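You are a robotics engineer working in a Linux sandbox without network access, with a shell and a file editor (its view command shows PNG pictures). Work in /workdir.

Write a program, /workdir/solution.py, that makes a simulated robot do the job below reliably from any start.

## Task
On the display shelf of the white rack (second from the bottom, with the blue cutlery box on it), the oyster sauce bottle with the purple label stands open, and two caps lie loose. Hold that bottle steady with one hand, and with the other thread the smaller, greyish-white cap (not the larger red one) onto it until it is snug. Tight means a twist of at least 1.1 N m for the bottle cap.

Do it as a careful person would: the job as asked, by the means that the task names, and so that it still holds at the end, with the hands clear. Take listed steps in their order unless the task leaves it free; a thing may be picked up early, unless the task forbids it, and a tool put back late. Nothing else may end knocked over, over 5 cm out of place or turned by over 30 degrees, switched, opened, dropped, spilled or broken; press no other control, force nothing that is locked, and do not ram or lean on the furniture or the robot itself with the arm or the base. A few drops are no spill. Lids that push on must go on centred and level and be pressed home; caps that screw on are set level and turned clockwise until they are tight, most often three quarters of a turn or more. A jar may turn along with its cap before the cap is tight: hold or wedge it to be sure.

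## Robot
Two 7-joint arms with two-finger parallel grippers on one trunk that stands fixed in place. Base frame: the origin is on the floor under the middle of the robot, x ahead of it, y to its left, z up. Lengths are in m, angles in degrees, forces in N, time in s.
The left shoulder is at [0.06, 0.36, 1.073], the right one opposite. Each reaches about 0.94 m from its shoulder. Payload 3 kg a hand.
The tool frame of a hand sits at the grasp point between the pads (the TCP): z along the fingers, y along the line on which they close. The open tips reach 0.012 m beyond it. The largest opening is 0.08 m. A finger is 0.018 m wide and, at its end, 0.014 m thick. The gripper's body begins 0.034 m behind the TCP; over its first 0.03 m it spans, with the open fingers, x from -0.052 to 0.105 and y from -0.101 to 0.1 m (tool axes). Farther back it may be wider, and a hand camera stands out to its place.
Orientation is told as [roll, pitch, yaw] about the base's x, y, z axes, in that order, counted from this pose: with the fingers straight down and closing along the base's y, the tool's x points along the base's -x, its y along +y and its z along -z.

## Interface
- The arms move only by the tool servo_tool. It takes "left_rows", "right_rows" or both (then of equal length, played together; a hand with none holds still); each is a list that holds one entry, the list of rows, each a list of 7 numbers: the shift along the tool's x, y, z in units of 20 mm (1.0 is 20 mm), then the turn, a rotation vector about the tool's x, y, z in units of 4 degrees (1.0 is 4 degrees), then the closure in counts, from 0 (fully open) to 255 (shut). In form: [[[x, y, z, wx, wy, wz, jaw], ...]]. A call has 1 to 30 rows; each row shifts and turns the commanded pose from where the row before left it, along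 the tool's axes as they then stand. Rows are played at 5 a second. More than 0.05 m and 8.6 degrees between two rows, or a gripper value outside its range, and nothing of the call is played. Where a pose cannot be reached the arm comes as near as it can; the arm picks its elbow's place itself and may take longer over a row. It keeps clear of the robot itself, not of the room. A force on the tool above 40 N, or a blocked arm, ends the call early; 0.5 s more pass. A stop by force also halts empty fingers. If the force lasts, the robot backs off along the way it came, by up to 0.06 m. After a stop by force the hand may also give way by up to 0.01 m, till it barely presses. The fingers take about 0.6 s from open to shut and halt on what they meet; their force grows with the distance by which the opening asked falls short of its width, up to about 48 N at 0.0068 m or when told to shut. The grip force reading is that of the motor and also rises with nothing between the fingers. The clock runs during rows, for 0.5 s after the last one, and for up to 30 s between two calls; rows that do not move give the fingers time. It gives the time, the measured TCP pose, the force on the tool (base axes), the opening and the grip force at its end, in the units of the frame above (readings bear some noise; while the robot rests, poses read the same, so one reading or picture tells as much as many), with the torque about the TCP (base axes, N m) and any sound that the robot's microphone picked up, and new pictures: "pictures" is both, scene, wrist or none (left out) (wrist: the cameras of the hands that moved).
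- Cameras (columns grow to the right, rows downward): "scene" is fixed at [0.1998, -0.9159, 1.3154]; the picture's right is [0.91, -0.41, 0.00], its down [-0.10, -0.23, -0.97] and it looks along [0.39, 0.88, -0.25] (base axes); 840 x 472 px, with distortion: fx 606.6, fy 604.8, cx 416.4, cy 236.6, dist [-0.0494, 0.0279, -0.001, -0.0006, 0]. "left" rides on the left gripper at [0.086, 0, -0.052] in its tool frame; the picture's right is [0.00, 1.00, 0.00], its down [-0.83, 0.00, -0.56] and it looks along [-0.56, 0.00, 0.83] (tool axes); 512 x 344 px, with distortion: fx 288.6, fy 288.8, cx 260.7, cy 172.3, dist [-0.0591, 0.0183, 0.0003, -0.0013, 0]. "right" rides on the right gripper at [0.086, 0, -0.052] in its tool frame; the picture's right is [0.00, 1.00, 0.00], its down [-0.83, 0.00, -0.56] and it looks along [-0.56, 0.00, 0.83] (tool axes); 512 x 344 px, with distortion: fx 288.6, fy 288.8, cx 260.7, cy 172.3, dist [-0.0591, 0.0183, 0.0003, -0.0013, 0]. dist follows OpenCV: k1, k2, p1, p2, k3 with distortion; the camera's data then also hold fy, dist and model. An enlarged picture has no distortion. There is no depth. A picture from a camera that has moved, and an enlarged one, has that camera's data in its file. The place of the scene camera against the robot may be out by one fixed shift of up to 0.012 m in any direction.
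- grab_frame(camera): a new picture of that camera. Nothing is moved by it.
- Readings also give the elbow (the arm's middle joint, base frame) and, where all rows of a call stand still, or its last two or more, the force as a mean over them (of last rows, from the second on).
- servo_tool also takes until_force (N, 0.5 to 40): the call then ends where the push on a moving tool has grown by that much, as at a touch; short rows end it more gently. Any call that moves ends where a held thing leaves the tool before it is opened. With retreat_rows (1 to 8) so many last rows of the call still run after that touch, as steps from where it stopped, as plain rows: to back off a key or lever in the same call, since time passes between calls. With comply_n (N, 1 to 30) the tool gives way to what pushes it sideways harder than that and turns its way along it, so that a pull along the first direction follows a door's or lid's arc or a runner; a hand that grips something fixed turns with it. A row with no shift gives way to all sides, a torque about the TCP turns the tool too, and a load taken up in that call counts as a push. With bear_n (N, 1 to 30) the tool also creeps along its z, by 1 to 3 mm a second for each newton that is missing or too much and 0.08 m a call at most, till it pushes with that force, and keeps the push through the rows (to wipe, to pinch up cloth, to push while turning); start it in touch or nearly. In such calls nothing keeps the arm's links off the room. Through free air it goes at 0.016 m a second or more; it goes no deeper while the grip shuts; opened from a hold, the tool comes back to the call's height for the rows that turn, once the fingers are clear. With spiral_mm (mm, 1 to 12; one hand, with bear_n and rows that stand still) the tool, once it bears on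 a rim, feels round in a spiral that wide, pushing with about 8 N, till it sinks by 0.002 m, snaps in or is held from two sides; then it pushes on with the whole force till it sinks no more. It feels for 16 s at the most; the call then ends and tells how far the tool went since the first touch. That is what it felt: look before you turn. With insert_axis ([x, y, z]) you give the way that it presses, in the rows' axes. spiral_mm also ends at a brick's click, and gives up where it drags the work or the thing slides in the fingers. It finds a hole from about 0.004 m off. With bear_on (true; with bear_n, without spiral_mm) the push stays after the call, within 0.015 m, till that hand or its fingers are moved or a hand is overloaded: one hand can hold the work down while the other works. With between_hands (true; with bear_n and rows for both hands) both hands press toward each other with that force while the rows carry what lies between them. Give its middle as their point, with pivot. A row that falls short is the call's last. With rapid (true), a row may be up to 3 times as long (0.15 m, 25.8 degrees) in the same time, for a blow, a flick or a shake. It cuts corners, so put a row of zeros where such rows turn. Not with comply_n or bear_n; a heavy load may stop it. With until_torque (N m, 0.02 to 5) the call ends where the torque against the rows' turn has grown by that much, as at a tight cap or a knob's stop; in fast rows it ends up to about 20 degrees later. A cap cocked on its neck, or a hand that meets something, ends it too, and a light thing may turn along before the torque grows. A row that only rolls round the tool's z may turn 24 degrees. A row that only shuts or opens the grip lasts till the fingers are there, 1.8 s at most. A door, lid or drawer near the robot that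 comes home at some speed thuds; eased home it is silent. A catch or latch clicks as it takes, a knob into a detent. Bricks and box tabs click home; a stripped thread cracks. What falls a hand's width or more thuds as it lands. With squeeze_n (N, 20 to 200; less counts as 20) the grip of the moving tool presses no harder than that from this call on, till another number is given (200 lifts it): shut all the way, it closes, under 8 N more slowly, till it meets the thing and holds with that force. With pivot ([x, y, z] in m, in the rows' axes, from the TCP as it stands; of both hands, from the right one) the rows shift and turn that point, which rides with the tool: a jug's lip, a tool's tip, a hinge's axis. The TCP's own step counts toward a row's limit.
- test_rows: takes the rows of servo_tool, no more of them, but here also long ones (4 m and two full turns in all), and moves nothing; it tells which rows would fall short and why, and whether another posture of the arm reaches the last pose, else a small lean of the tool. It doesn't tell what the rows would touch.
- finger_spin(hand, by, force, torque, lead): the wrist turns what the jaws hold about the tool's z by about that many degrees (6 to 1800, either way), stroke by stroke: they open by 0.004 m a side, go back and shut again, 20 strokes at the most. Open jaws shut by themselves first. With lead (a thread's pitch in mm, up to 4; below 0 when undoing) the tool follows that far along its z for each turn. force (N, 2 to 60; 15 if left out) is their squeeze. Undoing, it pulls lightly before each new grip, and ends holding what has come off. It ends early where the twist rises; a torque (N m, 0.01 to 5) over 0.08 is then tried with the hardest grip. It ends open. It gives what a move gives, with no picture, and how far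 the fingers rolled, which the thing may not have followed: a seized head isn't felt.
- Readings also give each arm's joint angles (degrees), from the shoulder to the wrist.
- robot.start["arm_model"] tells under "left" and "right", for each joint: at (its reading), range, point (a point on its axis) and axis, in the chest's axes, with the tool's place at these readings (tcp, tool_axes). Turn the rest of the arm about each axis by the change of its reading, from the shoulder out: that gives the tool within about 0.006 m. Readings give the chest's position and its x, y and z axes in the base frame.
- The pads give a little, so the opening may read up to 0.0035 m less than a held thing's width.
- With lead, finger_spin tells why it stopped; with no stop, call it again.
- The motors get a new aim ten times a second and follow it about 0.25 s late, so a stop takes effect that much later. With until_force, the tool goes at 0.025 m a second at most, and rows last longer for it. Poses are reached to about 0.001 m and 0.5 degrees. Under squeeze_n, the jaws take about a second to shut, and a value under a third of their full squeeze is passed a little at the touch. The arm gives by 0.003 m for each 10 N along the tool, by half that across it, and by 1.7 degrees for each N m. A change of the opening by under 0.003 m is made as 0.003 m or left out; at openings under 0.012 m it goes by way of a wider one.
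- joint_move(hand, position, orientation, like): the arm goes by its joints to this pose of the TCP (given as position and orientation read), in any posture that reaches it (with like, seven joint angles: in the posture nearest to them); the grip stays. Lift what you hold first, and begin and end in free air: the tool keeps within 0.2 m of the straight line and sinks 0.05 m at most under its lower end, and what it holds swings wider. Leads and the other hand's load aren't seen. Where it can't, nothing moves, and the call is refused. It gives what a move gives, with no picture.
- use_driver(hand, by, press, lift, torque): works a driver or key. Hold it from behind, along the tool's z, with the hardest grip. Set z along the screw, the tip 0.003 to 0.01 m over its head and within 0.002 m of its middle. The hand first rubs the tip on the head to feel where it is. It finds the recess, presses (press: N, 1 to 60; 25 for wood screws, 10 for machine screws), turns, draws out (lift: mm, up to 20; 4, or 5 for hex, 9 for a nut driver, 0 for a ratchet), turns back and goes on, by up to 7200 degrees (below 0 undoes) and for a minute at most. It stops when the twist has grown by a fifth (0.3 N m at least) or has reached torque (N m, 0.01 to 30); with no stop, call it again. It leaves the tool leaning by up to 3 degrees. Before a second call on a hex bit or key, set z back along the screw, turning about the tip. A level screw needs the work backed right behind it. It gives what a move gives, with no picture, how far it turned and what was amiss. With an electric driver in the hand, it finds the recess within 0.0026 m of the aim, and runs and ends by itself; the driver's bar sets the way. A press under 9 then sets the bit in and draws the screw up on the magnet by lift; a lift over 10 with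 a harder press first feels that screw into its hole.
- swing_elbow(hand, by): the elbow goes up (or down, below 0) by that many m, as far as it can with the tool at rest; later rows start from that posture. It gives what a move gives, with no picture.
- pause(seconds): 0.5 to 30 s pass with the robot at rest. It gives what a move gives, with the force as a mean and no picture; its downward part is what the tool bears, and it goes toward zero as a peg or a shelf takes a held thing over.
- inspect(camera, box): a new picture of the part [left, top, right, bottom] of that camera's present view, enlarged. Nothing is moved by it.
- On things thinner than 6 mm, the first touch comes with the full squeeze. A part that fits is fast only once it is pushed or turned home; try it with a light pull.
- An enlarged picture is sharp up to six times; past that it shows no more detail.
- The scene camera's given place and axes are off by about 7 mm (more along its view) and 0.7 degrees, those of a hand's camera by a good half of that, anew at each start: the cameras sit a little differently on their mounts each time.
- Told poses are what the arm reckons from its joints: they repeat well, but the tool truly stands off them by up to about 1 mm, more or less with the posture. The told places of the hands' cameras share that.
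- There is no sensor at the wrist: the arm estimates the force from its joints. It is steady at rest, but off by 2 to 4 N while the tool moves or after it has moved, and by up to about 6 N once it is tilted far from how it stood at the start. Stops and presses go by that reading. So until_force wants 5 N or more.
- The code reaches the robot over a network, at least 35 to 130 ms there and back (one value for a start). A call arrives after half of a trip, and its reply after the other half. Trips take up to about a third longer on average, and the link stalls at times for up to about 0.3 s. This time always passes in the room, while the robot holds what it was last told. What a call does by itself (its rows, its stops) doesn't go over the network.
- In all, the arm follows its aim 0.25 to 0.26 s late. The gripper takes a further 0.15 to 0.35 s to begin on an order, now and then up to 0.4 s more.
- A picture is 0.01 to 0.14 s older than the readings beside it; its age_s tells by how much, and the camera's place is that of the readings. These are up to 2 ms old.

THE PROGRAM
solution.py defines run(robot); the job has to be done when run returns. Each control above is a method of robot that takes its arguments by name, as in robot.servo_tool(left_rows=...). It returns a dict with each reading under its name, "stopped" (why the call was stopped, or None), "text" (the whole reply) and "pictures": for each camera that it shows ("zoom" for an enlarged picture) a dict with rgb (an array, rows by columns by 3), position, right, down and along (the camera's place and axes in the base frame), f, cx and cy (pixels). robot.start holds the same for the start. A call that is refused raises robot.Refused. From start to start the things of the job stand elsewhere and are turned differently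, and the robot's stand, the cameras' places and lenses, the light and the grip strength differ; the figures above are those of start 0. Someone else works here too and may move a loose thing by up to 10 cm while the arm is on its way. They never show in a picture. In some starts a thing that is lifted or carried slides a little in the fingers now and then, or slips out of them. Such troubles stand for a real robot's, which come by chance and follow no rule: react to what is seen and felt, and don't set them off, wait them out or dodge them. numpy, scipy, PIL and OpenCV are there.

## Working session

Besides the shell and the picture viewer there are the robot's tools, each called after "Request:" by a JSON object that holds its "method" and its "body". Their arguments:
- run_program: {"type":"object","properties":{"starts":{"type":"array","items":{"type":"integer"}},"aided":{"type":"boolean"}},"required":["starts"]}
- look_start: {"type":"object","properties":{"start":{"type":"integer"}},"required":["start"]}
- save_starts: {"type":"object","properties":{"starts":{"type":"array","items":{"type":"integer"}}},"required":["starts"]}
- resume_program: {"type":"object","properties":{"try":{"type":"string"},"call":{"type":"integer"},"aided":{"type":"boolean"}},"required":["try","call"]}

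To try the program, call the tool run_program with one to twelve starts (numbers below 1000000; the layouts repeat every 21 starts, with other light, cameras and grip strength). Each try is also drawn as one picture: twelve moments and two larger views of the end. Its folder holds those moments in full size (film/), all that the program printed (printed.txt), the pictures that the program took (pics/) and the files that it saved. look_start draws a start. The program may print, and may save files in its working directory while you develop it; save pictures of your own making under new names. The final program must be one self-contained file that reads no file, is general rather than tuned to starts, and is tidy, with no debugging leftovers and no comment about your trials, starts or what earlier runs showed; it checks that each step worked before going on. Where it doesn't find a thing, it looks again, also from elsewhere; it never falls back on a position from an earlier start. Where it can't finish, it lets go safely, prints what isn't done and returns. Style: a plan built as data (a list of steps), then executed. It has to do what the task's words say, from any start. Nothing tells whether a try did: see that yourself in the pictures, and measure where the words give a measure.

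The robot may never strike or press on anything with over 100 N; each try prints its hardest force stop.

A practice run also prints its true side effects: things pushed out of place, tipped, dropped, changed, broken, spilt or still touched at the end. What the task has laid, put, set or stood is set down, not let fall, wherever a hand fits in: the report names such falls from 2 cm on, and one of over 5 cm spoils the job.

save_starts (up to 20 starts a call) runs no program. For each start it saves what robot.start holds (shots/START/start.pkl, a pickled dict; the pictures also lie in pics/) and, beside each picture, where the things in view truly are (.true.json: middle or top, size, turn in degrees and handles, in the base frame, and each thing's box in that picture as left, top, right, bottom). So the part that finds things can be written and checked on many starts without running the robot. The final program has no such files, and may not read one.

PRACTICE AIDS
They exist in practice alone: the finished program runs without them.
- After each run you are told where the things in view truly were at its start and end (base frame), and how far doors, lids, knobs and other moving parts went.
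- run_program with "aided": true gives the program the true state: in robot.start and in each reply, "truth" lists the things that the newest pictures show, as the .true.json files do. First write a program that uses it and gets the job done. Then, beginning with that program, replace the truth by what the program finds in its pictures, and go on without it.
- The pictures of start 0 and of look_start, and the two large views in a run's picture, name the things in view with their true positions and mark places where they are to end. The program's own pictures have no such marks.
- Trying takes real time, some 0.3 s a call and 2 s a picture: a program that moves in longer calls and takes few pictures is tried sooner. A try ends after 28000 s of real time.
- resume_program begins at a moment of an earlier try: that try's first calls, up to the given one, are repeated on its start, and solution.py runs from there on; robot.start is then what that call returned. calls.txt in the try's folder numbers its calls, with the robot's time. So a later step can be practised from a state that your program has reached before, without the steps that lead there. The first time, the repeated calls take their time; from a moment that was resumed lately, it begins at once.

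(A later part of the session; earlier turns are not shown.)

Request:
{"method": "run_program", "body": {"starts": [77,133,147,153,170,230,233,229], "aided": true}}

```text
start 77: the program ran to its end; ended at 520 s after 308 calls; force stops 0; side effects: none; picture: runs/066_start77/film.png
truly, at the start (base frame, m): oyster sauce bottle middle [0.819, -0.136, 0.89], turned 176.0 degrees; magnetic price tag middle [0.447, 0.114, 1.215], turned -90.0 degrees; magnetic price tag middle [0.447, -0.054, 1.215], turned -90.0 degrees; magnetic price tag middle [0.447, 0.232, 1.215], turned -90.0 degrees; magnetic price tag middle [0.447, -0.476, 1.215], turned -90.0 degrees; rice vinegar bottle middle [0.534, 0.11, 1.357], turned -77.0 degrees; oyster sauce bottle middle [0.536, -0.008, 1.326], turned -100.0 degrees; magnetic price tag middle [0.447, 0.35, 1.215], turned -90.0 degrees; dark soy sauce bottle middle [0.538, 0.235, 1.357], turned -89.0 degrees; oyster sauce bottle middle [0.533, -0.121, 1.326], turned -89.0 degrees; magnetic price tag middle [0.447, -0.24, 1.215], turned -90.0 degrees; rice vinegar bottle middle [0.642, 0.111, 1.357], turned -87.0 degrees; display carton flap middle [0.703, -0.565, 1.034], turned to -0.0 degrees (shut 0.0, open 170.0); sugar jar middle [0.539, -0.241, 1.283], turned -88.0 degrees; magnetic price tag middle [0.447, 0.152, 0.772], turned -90.0 degrees; bottle cap middle [0.57, 0.13, 0.807], turned -90.0 degrees
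truly, at the end (base frame, m): oyster sauce bottle middle [0.818, -0.138, 0.89], turned 179.0 degrees; magnetic price tag middle [0.447, 0.35, 1.215], turned -90.0 degrees; magnetic price tag middle [0.447, 0.232, 1.215], turned -90.0 degrees; magnetic price tag middle [0.447, 0.114, 1.215], turned -90.0 degrees; display cutlery box lid middle [0.636, 0.376, 0.868], turned to -0.0 degrees (shut 0.0, open 110.0); dark soy sauce bottle middle [0.538, 0.235, 1.357], turned -89.0 degrees; magnetic price tag middle [0.447, 0.152, 0.772], turned -90.0 degrees; cutlery box middle [0.636, 0.376, 0.831], turned -85.0 degrees; rice vinegar bottle middle [0.534, 0.11, 1.357], turned -77.0 degrees; magnetic price tag middle [0.447, -0.054, 1.215], turned -90.0 degrees; oyster sauce bottle middle [0.536, -0.008, 1.326], turned -100.0 degrees
truly, parts that move: display carton flap turns from 0 (shut) to 170 (open) degrees: -0 at the start, -0 to -0 on the way, -0 at the end; display cutlery box lid turns from 0 (shut) to 110 (open) degrees: -0 at the start, -0 to -0 on the way, -0 at the end
The cap took a twist of 1.29 N m.
The cap is tight and the bottle stands in its place.

start 133: the program ran to its end; ended at 451 s after 315 calls; force stops 0; side effects: none; picture: runs/066_start133/film.png
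truly, at the start (base frame, m): oyster sauce bottle middle [0.784, -0.048, 0.89], turned -159.0 degrees; light soy sauce bottle middle [0.785, 0.096, 1.357], turned -77.0 degrees; magnetic price tag middle [0.697, -0.018, 1.215], turned -90.0 degrees; magnetic price tag middle [0.697, -0.304, 1.215], turned -90.0 degrees; dark soy sauce bottle middle [0.788, -0.015, 1.357], turned -89.0 degrees; light soy sauce bottle middle [0.896, 0.103, 1.357], turned -93.0 degrees; bottle cap middle [0.785, 0.096, 1.47], turned -77.0 degrees; magnetic price tag middle [0.697, -0.49, 1.215], turned -90.0 degrees; dark soy sauce bottle middle [0.895, -0.021, 1.357], turned -92.0 degrees; oyster sauce bottle middle [0.786, -0.258, 1.326], turned -100.0 degrees; bottle cap middle [0.788, -0.015, 1.47], turned -89.0 degrees; oyster sauce bottle middle [0.783, -0.371, 1.326], turned -89.0 degrees; bottle cap middle [0.896, 0.103, 1.47], turned -93.0 degrees; rice vinegar bottle middle [0.784, -0.14, 1.357], turned -77.0 degrees; magnetic price tag middle [0.697, -0.608, 1.215], turned -90.0 degrees; sugar jar middle [0.789, -0.491, 1.283], turned -88.0 degrees
truly, at the end (base frame, m): oyster sauce bottle middle [0.785, -0.051, 0.89], turned -175.0 degrees; bottle cap middle [0.785, -0.051, 0.977], turned -176.0 degrees; magnetic price tag middle [0.697, -0.098, 0.772], turned -90.0 degrees; magnetic price tag middle [0.697, -0.018, 1.215], turned -90.0 degrees; magnetic price tag middle [0.697, 0.1, 1.215], turned -90.0 degrees; magnetic price tag middle [0.697, -0.136, 1.215], turned -90.0 degrees; display cutlery box lid middle [0.886, 0.126, 0.868], turned to -0.0 degrees (shut 0.0, open 110.0); cutlery box middle [0.886, 0.126, 0.831], turned -85.0 degrees; magnetic price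 tag middle [0.697, -0.304, 1.215], turned -90.0 degrees; dark soy sauce bottle middle [0.788, -0.015, 1.357], turned -89.0 degrees; light soy sauce bottle middle [0.785, 0.096, 1.357], turned -77.0 degrees; rice vinegar bottle middle [0.784, -0.14, 1.357], turned -77.0 degrees; magnetic price tag middle [0.697, -0.382, 0.762], turned -90.0 degrees; jar lid middle [0.77, -0.4, 0.81], turned -90.0 degrees
truly, parts that move: display cutlery box lid turns from 0 (shut) to 110 (open) degrees: -0 at the start, -0 to -0 on the way, -0 at the end
The cap took a twist of 1.27 N m.
The cap is tight and the bottle stands in its place.

start 147: the program ran to its end; ended at 449 s after 304 calls; force stops 0; side effects: none; picture: runs/066_start147/film.png
truly, at the start (base frame, m): oyster sauce bottle middle [0.799, 0.056, 0.89], turned 28.0 degrees; magnetic price tag middle [0.747, -0.154, 1.215], turned -90.0 degrees; magnetic price tag middle [0.747, -0.34, 1.215], turned -90.0 degrees; magnetic price tag middle [0.747, 0.25, 1.215], turned -90.0 degrees; magnetic price tag middle [0.747, 0.132, 1.215], turned -90.0 degrees; oyster sauce bottle middle [0.833, -0.221, 1.326], turned -89.0 degrees; sugar jar middle [0.838, -0.341, 1.283], turned -88.0 degrees; magnetic price tag middle [0.747, 0.014, 1.215], turned -90.0 degrees; oyster sauce bottle middle [0.836, -0.108, 1.326], turned -100.0 degrees; oyster sauce bottle middle [0.945, -0.104, 1.326], turned -90.0 degrees; jar lid middle [0.82, -0.25, 0.81], turned -90.0 degrees; jar lid middle [0.9, -0.376, 0.888], turned -92.0 degrees; magnetic price tag middle [0.747, -0.232, 0.762], turned -90.0 degrees; rice vinegar bottle middle [0.942, 0.01, 1.357], turned -87.0 degrees; jar lid middle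 [0.908, -0.449, 0.932], turned -104.0 degrees; magnetic price tag middle [0.747, 0.052, 0.772], turned -90.0 degrees
truly, at the end (base frame, m): oyster sauce bottle middle [0.801, 0.056, 0.89], turned 29.0 degrees; bottle cap middle [0.801, 0.056, 0.977], turned -158.0 degrees; magnetic price tag middle [0.747, 0.052, 0.772], turned -90.0 degrees; magnetic price tag middle [0.747, 0.014, 1.215], turned -90.0 degrees; magnetic price tag middle [0.747, 0.132, 1.215], turned -90.0 degrees; magnetic price tag middle [0.747, -0.154, 1.215], turned -90.0 degrees; magnetic price tag middle [0.747, 0.25, 1.215], turned -90.0 degrees; display cutlery box lid middle [0.936, 0.275, 0.868], turned to -0.0 degrees (shut 0.0, open 110.0); cutlery box middle [0.936, 0.276, 0.831], turned -86.0 degrees; rice vinegar bottle middle [0.834, 0.01, 1.357], turned -77.0 degrees; oyster sauce bottle middle [0.836, -0.108, 1.326], turned -100.0 degrees; light soy sauce bottle middle [0.983, -0.184, 0.831], turned 150.0 degrees; bottle cap middle [1.039, -0.086, 0.831], turned 150.0 degrees; dark soy sauce bottle middle [0.838, 0.134, 1.357], turned -89.0 degrees; magnetic price tag middle [0.747, -0.34, 1.215], turned -90.0 degrees
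truly, parts that move: display cutlery box lid turns from 0 (shut) to 110 (open) degrees: -0 at the start, -0 to -0 on the way, -0 at the end
The cap took a twist of 1.33 N m.
The cap is tight and the bottle stands in its place.

start 153: the program ran to its end; ended at 428 s after 269 calls; force stops 0; side effects: none; picture: runs/066_start153/film.png
truly, at the start (base frame, m): oyster sauce bottle middle [0.516, 0.001, 0.89], turned 158.0 degrees; magnetic price tag middle [0.447, 0.114, 1.215], turned -90.0 degrees; magnetic price tag middle [0.447, 0.232, 1.215], turned -90.0 degrees; magnetic price tag middle [0.447, 0.35, 1.215], turned -90.0 degrees; rice vinegar bottle middle [0.534, 0.11, 1.357], turned -77.0 degrees; dark soy sauce bottle middle [0.538, 0.234, 1.357], turned -89.0 degrees; oyster sauce bottle middle [0.533, -0.121, 1.326], turned -89.0 degrees; oyster sauce bottle middle [0.536, -0.008, 1.326], turned -100.0 degrees; light soy sauce bottle middle [0.535, 0.346, 1.357], turned -77.0 degrees; dark soy sauce bottle middle [0.645, 0.229, 1.357], turned -92.0 degrees; jar lid middle [0.52, -0.15, 0.81], turned -90.0 degrees; jar lid middle [0.6, -0.276, 0.888], turned -92.0 degrees; oyster sauce bottle middle [0.645, -0.004, 1.326], turned -90.0 degrees; jar lid middle [0.608, -0.349, 0.932], turned -104.0 degrees; magnetic price tag middle [0.447, -0.132, 0.762], turned -90.0 degrees; sugar jar middle [0.6, -0.276, 0.847], turned -92.0 degrees
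truly, at the end (base frame, m): oyster sauce bottle middle [0.521, 0.0, 0.89], turned 143.0 degrees; bottle cap middle [0.521, 0.0, 0.977], turned -34.0 degrees; magnetic price tag middle [0.447, -0.132, 0.762], turned -90.0 degrees; jar lid middle [0.52, -0.15, 0.81], turned -90.0 degrees; magnetic price tag middle [0.447, 0.152, 0.772], turned -90.0 degrees; jar lid middle [0.6, -0.276, 0.888], turned -92.0 degrees; sugar jar middle [0.6, -0.276, 0.847], turned -92.0 degrees; magnetic price tag middle [0.447, -0.054, 1.215], turned -90.0 degrees; msg seasoning jar middle [0.608, -0.349, 0.871], turned -104.0 degrees; jar lid middle [0.608, -0.349, 0.932], turned -104.0 degrees; magnetic price tag middle [0.447, 0.114, 1.215], turned -90.0 degrees; bamboo salt jar middle [0.611, -0.415, 0.854], turned -104.0 degrees; magnetic price tag middle [0.447, -0.24, 1.215], turned -90.0 degrees; magnetic price tag middle [0.447, -0.358, 1.215], turned -90.0 degrees; magnetic price tag middle [0.447, 0.232, 1.215], turned -90.0 degrees; light soy sauce bottle middle [0.683, -0.084, 0.831], turned 150.0 degrees
truly, parts that move: display cutlery box lid turns from 0 (shut) to 110 (open) degrees: -0 at the start, -0 to -0 on the way, -0 at the end; display carton flap turns from 0 (shut) to 170 (open) degrees: -0 at the start, -0 to -0 on the way, -0 at the end
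The cap took a twist of 1.41 N m.
The cap is tight and the bottle stands in its place.

start 170: the program ran to its end; ended at 548 s after 338 calls; force stops 0; side effects: none; picture: runs/066_start170/film.png
truly, at the start (base frame, m): oyster sauce bottle middle [0.456, -0.51, 0.89], turned -31.0 degrees; magnetic price tag middle [0.384, -0.531, 1.215], turned -135.0 degrees; magnetic price tag middle [0.503, -0.412, 1.215], turned -135.0 degrees; magnetic price tag middle [0.67, -0.245, 1.215], turned -135.0 degrees; magnetic price tag middle [0.586, -0.329, 1.215], turned -135.0 degrees; oyster sauce bottle middle [0.48, -0.561, 1.326], turned -145.0 degrees; magnetic price tag middle [0.253, -0.663, 1.215], turned -135.0 degrees; oyster sauce bottle middle [0.398, -0.639, 1.326], turned -134.0 degrees; rice vinegar bottle middle [0.562, -0.476, 1.357], turned -122.0 degrees; light soy sauce bottle middle [0.729, -0.31, 1.357], turned -122.0 degrees; dark soy sauce bottle middle [0.652, -0.391, 1.357], turned -134.0 degrees; sugar jar middle [0.316, -0.728, 1.283], turned -133.0 degrees; bottle cap middle [0.398, -0.639, 1.413], turned -134.0 degrees; jar lid middle [0.316, -0.728, 1.324], turned -133.0 degrees; magnetic price tag middle [0.169, -0.746, 1.215], turned -135.0 degrees; jar lid middle [0.368, -0.65, 0.81], turned -135.0 degrees
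truly, at the end (base frame, m): oyster sauce bottle middle [0.459, -0.513, 0.89], turned -23.0 degrees; bottle cap middle [0.459, -0.513, 0.977], turned -136.0 degrees; magnetic price tag middle [0.53, -0.385, 0.772], turned -135.0 degrees; magnetic price tag middle [0.503, -0.412, 1.215], turned -135.0 degrees; magnetic price tag middle [0.586, -0.329, 1.215], turned -135.0 degrees; magnetic price tag middle [0.384, -0.531, 1.215], turned -135.0 degrees; magnetic price tag middle [0.329, -0.586, 0.762], turned -135.0 degrees; jar lid middle [0.368, -0.65, 0.81], turned -135.0 degrees; magnetic price tag middle [0.67, -0.245, 1.215], turned -135.0 degrees; oyster sauce bottle middle [0.48, -0.561, 1.326], turned -145.0 degrees; rice vinegar bottle middle [0.562, -0.476, 1.357], turned -122.0 degrees; magnetic price tag middle [0.253, -0.663, 1.215], turned -135.0 degrees; light soy sauce bottle middle [0.53, -0.719, 0.831], turned 105.0 degrees; dark soy sauce bottle middle [0.652, -0.391, 1.357], turned -134.0 degrees; display cutlery box lid middle [0.821, -0.361, 0.868], turned to -0.0 degrees (shut 0.0, open 110.0); oyster sauce bottle middle [0.398, -0.639, 1.326], turned -134.0 degrees
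truly, parts that move: display cutlery box lid turns from 0 (shut) to 110 (open) degrees: -0 at the start, -0 to -0 on the way, -0 at the end; display carton flap turns from 0 (shut) to 170 (open) degrees: -0 at the start, -0 to -0 on the way, -0 at the end
The cap took a twist of 1.36 N m.
The cap is tight and the bottle stands in its place.

start 230: the program ran to its end; ended at 112 s after 69 calls; force stops 0; side effects: oyster tipped; spilled 76 ml or g; oyster was pushed out of place; something was spilt; picture: runs/066_start230/film.png
truly, at the start (base frame, m): oyster sauce bottle middle [0.738, -0.029, 0.89], turned -27.0 degrees; magnetic price tag middle [0.697, 0.2, 1.215], turned -90.0 degrees; magnetic price tag middle [0.697, -0.204, 1.215], turned -90.0 degrees; magnetic price tag middle [0.697, 0.082, 1.215], turned -90.0 degrees; magnetic price tag middle [0.697, -0.036, 1.215], turned -90.0 degrees; light soy sauce bottle middle [0.785, 0.196, 1.357], turned -77.0 degrees; oyster sauce bottle middle [0.783, -0.271, 1.326], turned -89.0 degrees; dark soy sauce bottle middle [0.788, 0.085, 1.357], turned -89.0 degrees; oyster sauce bottle middle [0.786, -0.158, 1.326], turned -100.0 degrees; sugar jar middle [0.789, -0.391, 1.283], turned -88.0 degrees; jar lid middle [0.789, -0.391, 1.324], turned -88.0 degrees; rice vinegar bottle middle [0.784, -0.04, 1.357], turned -77.0 degrees; light soy sauce bottle middle [0.896, 0.203, 1.357], turned -93.0 degrees; msg seasoning jar middle [0.783, -0.508, 1.307], turned -85.0 degrees; dark soy sauce bottle middle [0.895, 0.079, 1.357], turned -92.0 degrees; jar lid middle [0.77, -0.3, 0.81], turned -90.0 degrees
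truly, at the end (base frame, m): oyster sauce bottle middle [0.383, 0.005, 0.028], turned -104.0 degrees; magnetic price tag middle [0.697, 0.002, 0.772], turned -90.0 degrees; magnetic price tag middle [0.697, -0.036, 1.215], turned -90.0 degrees; magnetic price tag middle [0.697, 0.082, 1.215], turned -90.0 degrees; bottle cap middle [0.82, -0.02, 0.807], turned -90.0 degrees; magnetic price tag middle [0.697, 0.2, 1.215], turned -90.0 degrees; magnetic price tag middle [0.697, -0.204, 1.215], turned -90.0 degrees; magnetic price tag middle [0.697, -0.282, 0.762], turned -90.0 degrees; jar lid middle [0.77, -0.3, 0.81], turned -90.0 degrees; display cutlery box lid middle [0.886, 0.226, 0.868], turned to -0.0 degrees (shut 0.0, open 110.0); cutlery box middle [0.886, 0.226, 0.831], turned -85.0 degrees
truly, parts that move: display cutlery box lid turns from 0 (shut) to 110 (open) degrees: -0 at the start, -0 to -0 on the way, -0 at the end
Could not bring the bottle out: the bottle slipped from the fingers
Not done: bring the bottle out; hold the bottle steady; find the cap; pick up the cap; set the cap on the bottle; run the cap down its thread; tighten the cap

start 233: the program ran to its end; ended at 708 s after 428 calls; force stops 0; side effects: none; picture: runs/066_start233/film.png
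truly, at the start (base frame, m): oyster sauce bottle middle [0.456, -0.51, 0.89], turned -31.0 degrees; magnetic price tag middle [0.384, -0.531, 1.215], turned -135.0 degrees; magnetic price tag middle [0.503, -0.412, 1.215], turned -135.0 degrees; magnetic price tag middle [0.253, -0.663, 1.215], turned -135.0 degrees; oyster sauce bottle middle [0.48, -0.561, 1.326], turned -145.0 degrees; magnetic price tag middle [0.586, -0.329, 1.215], turned -135.0 degrees; oyster sauce bottle middle [0.398, -0.639, 1.326], turned -134.0 degrees; rice vinegar bottle middle [0.562, -0.476, 1.357], turned -122.0 degrees; sugar jar middle [0.316, -0.728, 1.283], turned -133.0 degrees; magnetic price tag middle [0.169, -0.746, 1.215], turned -135.0 degrees; oyster sauce bottle middle [0.559, -0.636, 1.326], turned -135.0 degrees; magnetic price tag middle [0.67, -0.245, 1.215], turned -135.0 degrees; dark soy sauce bottle middle [0.652, -0.391, 1.357], turned -134.0 degrees; jar lid middle [0.368, -0.65, 0.81], turned -135.0 degrees; magnetic price tag middle [0.329, -0.586, 0.762], turned -135.0 degrees; magnetic price tag middle [0.53, -0.385, 0.772], turned -135.0 degrees
truly, at the end (base frame, m): oyster sauce bottle middle [0.458, -0.509, 0.89], turned -29.0 degrees; bottle cap middle [0.458, -0.509, 0.977], turned -167.0 degrees; magnetic price tag middle [0.384, -0.531, 1.215], turned -135.0 degrees; magnetic price tag middle [0.53, -0.385, 0.772], turned -135.0 degrees; magnetic price tag middle [0.503, -0.412, 1.215], turned -135.0 degrees; magnetic price tag middle [0.329, -0.586, 0.762], turned -135.0 degrees; magnetic price tag middle [0.586, -0.329, 1.215], turned -135.0 degrees; light soy sauce bottle middle [0.53, -0.719, 0.831], turned 105.0 degrees; magnetic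 price tag middle [0.253, -0.663, 1.215], turned -135.0 degrees; oyster sauce bottle middle [0.48, -0.561, 1.326], turned -145.0 degrees; oyster sauce bottle middle [0.398, -0.639, 1.326], turned -134.0 degrees; bottle cap middle [0.639, -0.689, 0.831], turned 105.0 degrees; magnetic price tag middle [0.67, -0.245, 1.215], turned -135.0 degrees; rice vinegar bottle middle [0.562, -0.476, 1.357], turned -122.0 degrees; display cutlery box lid middle [0.821, -0.361, 0.868], turned to -0.0 degrees (shut 0.0, open 110.0); cutlery box middle [0.822, -0.36, 0.831], turned -130.0 degrees
truly, parts that move: display cutlery box lid turns from 0 (shut) to 110 (open) degrees: -0 at the start, -0 to -0 on the way, -0 at the end; display carton flap turns from 0 (shut) to 170 (open) degrees: -0 at the start, -0 to -0 on the way, -0 at the end
Could not bring the bottle out: the bottle keeps sliding in the fingers
The cap took a twist of 1.28 N m.
The cap is tight and the bottle stands in its place.

start 229: the program ran to its end; ended at 692 s after 465 calls; force stops 0; side effects: none; picture: runs/066_start229/film.png
truly, at the start (base frame, m): oyster sauce bottle middle [0.934, -0.132, 0.89], turned 59.0 degrees; magnetic price tag middle [0.547, 0.15, 1.215], turned -90.0 degrees; magnetic price tag middle [0.547, -0.254, 1.215], turned -90.0 degrees; magnetic price tag middle [0.547, 0.032, 1.215], turned -90.0 degrees; light soy sauce bottle middle [0.635, 0.146, 1.357], turned -77.0 degrees; magnetic price tag middle [0.547, -0.44, 1.215], turned -90.0 degrees; oyster sauce bottle middle [0.636, -0.208, 1.326], turned -100.0 degrees; oyster sauce bottle middle [0.633, -0.321, 1.326], turned -89.0 degrees; dark soy sauce bottle middle [0.638, 0.035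, 1.357], turned -89.0 degrees; sugar jar middle [0.639, -0.441, 1.283], turned -88.0 degrees; jar lid middle [0.639, -0.441, 1.324], turned -88.0 degrees; oyster sauce bottle middle [0.745, -0.204, 1.326], turned -90.0 degrees; sugar jar middle [0.748, -0.438, 1.283], turned -90.0 degrees; jar lid middle [0.748, -0.438, 1.324], turned -90.0 degrees; display cutlery box lid middle [0.736, 0.176, 0.868], turned to -0.0 degrees (shut 0.0, open 110.0); jar lid middle [0.62, -0.35, 0.81], turned -90.0 degrees
truly, at the end (base frame, m): oyster sauce bottle middle [0.938, -0.135, 0.89], turned 70.0 degrees; magnetic price tag middle [0.547, 0.15, 1.215], turned -90.0 degrees; magnetic price tag middle [0.547, 0.032, 1.215], turned -90.0 degrees; light soy sauce bottle middle [0.635, 0.146, 1.357], turned -77.0 degrees; dark soy sauce bottle middle [0.638, 0.035, 1.357], turned -89.0 degrees; display cutlery box lid middle [0.736, 0.176, 0.868], turned to -0.0 degrees (shut 0.0, open 110.0); magnetic price tag middle [0.547, -0.048, 0.772], turned -90.0 degrees; cutlery box middle [0.736, 0.176, 0.831], turned -85.0 degrees
truly, parts that move: display cutlery box lid turns from 0 (shut) to 110 (open) degrees: -0 at the start, -0 to -0 on the way, -0 at the end; display carton flap turns from 0 (shut) to 170 (open) degrees: -0 at the start, -0 to -0 on the way, -0 at the end
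Could not pick up the cap: stopped in row 5 (right hand): the held thing left the tool; the commanded pose is now the measured one
The cap took a twist of 1.34 N m.
The cap is tight and the bottle stands in its place.
```

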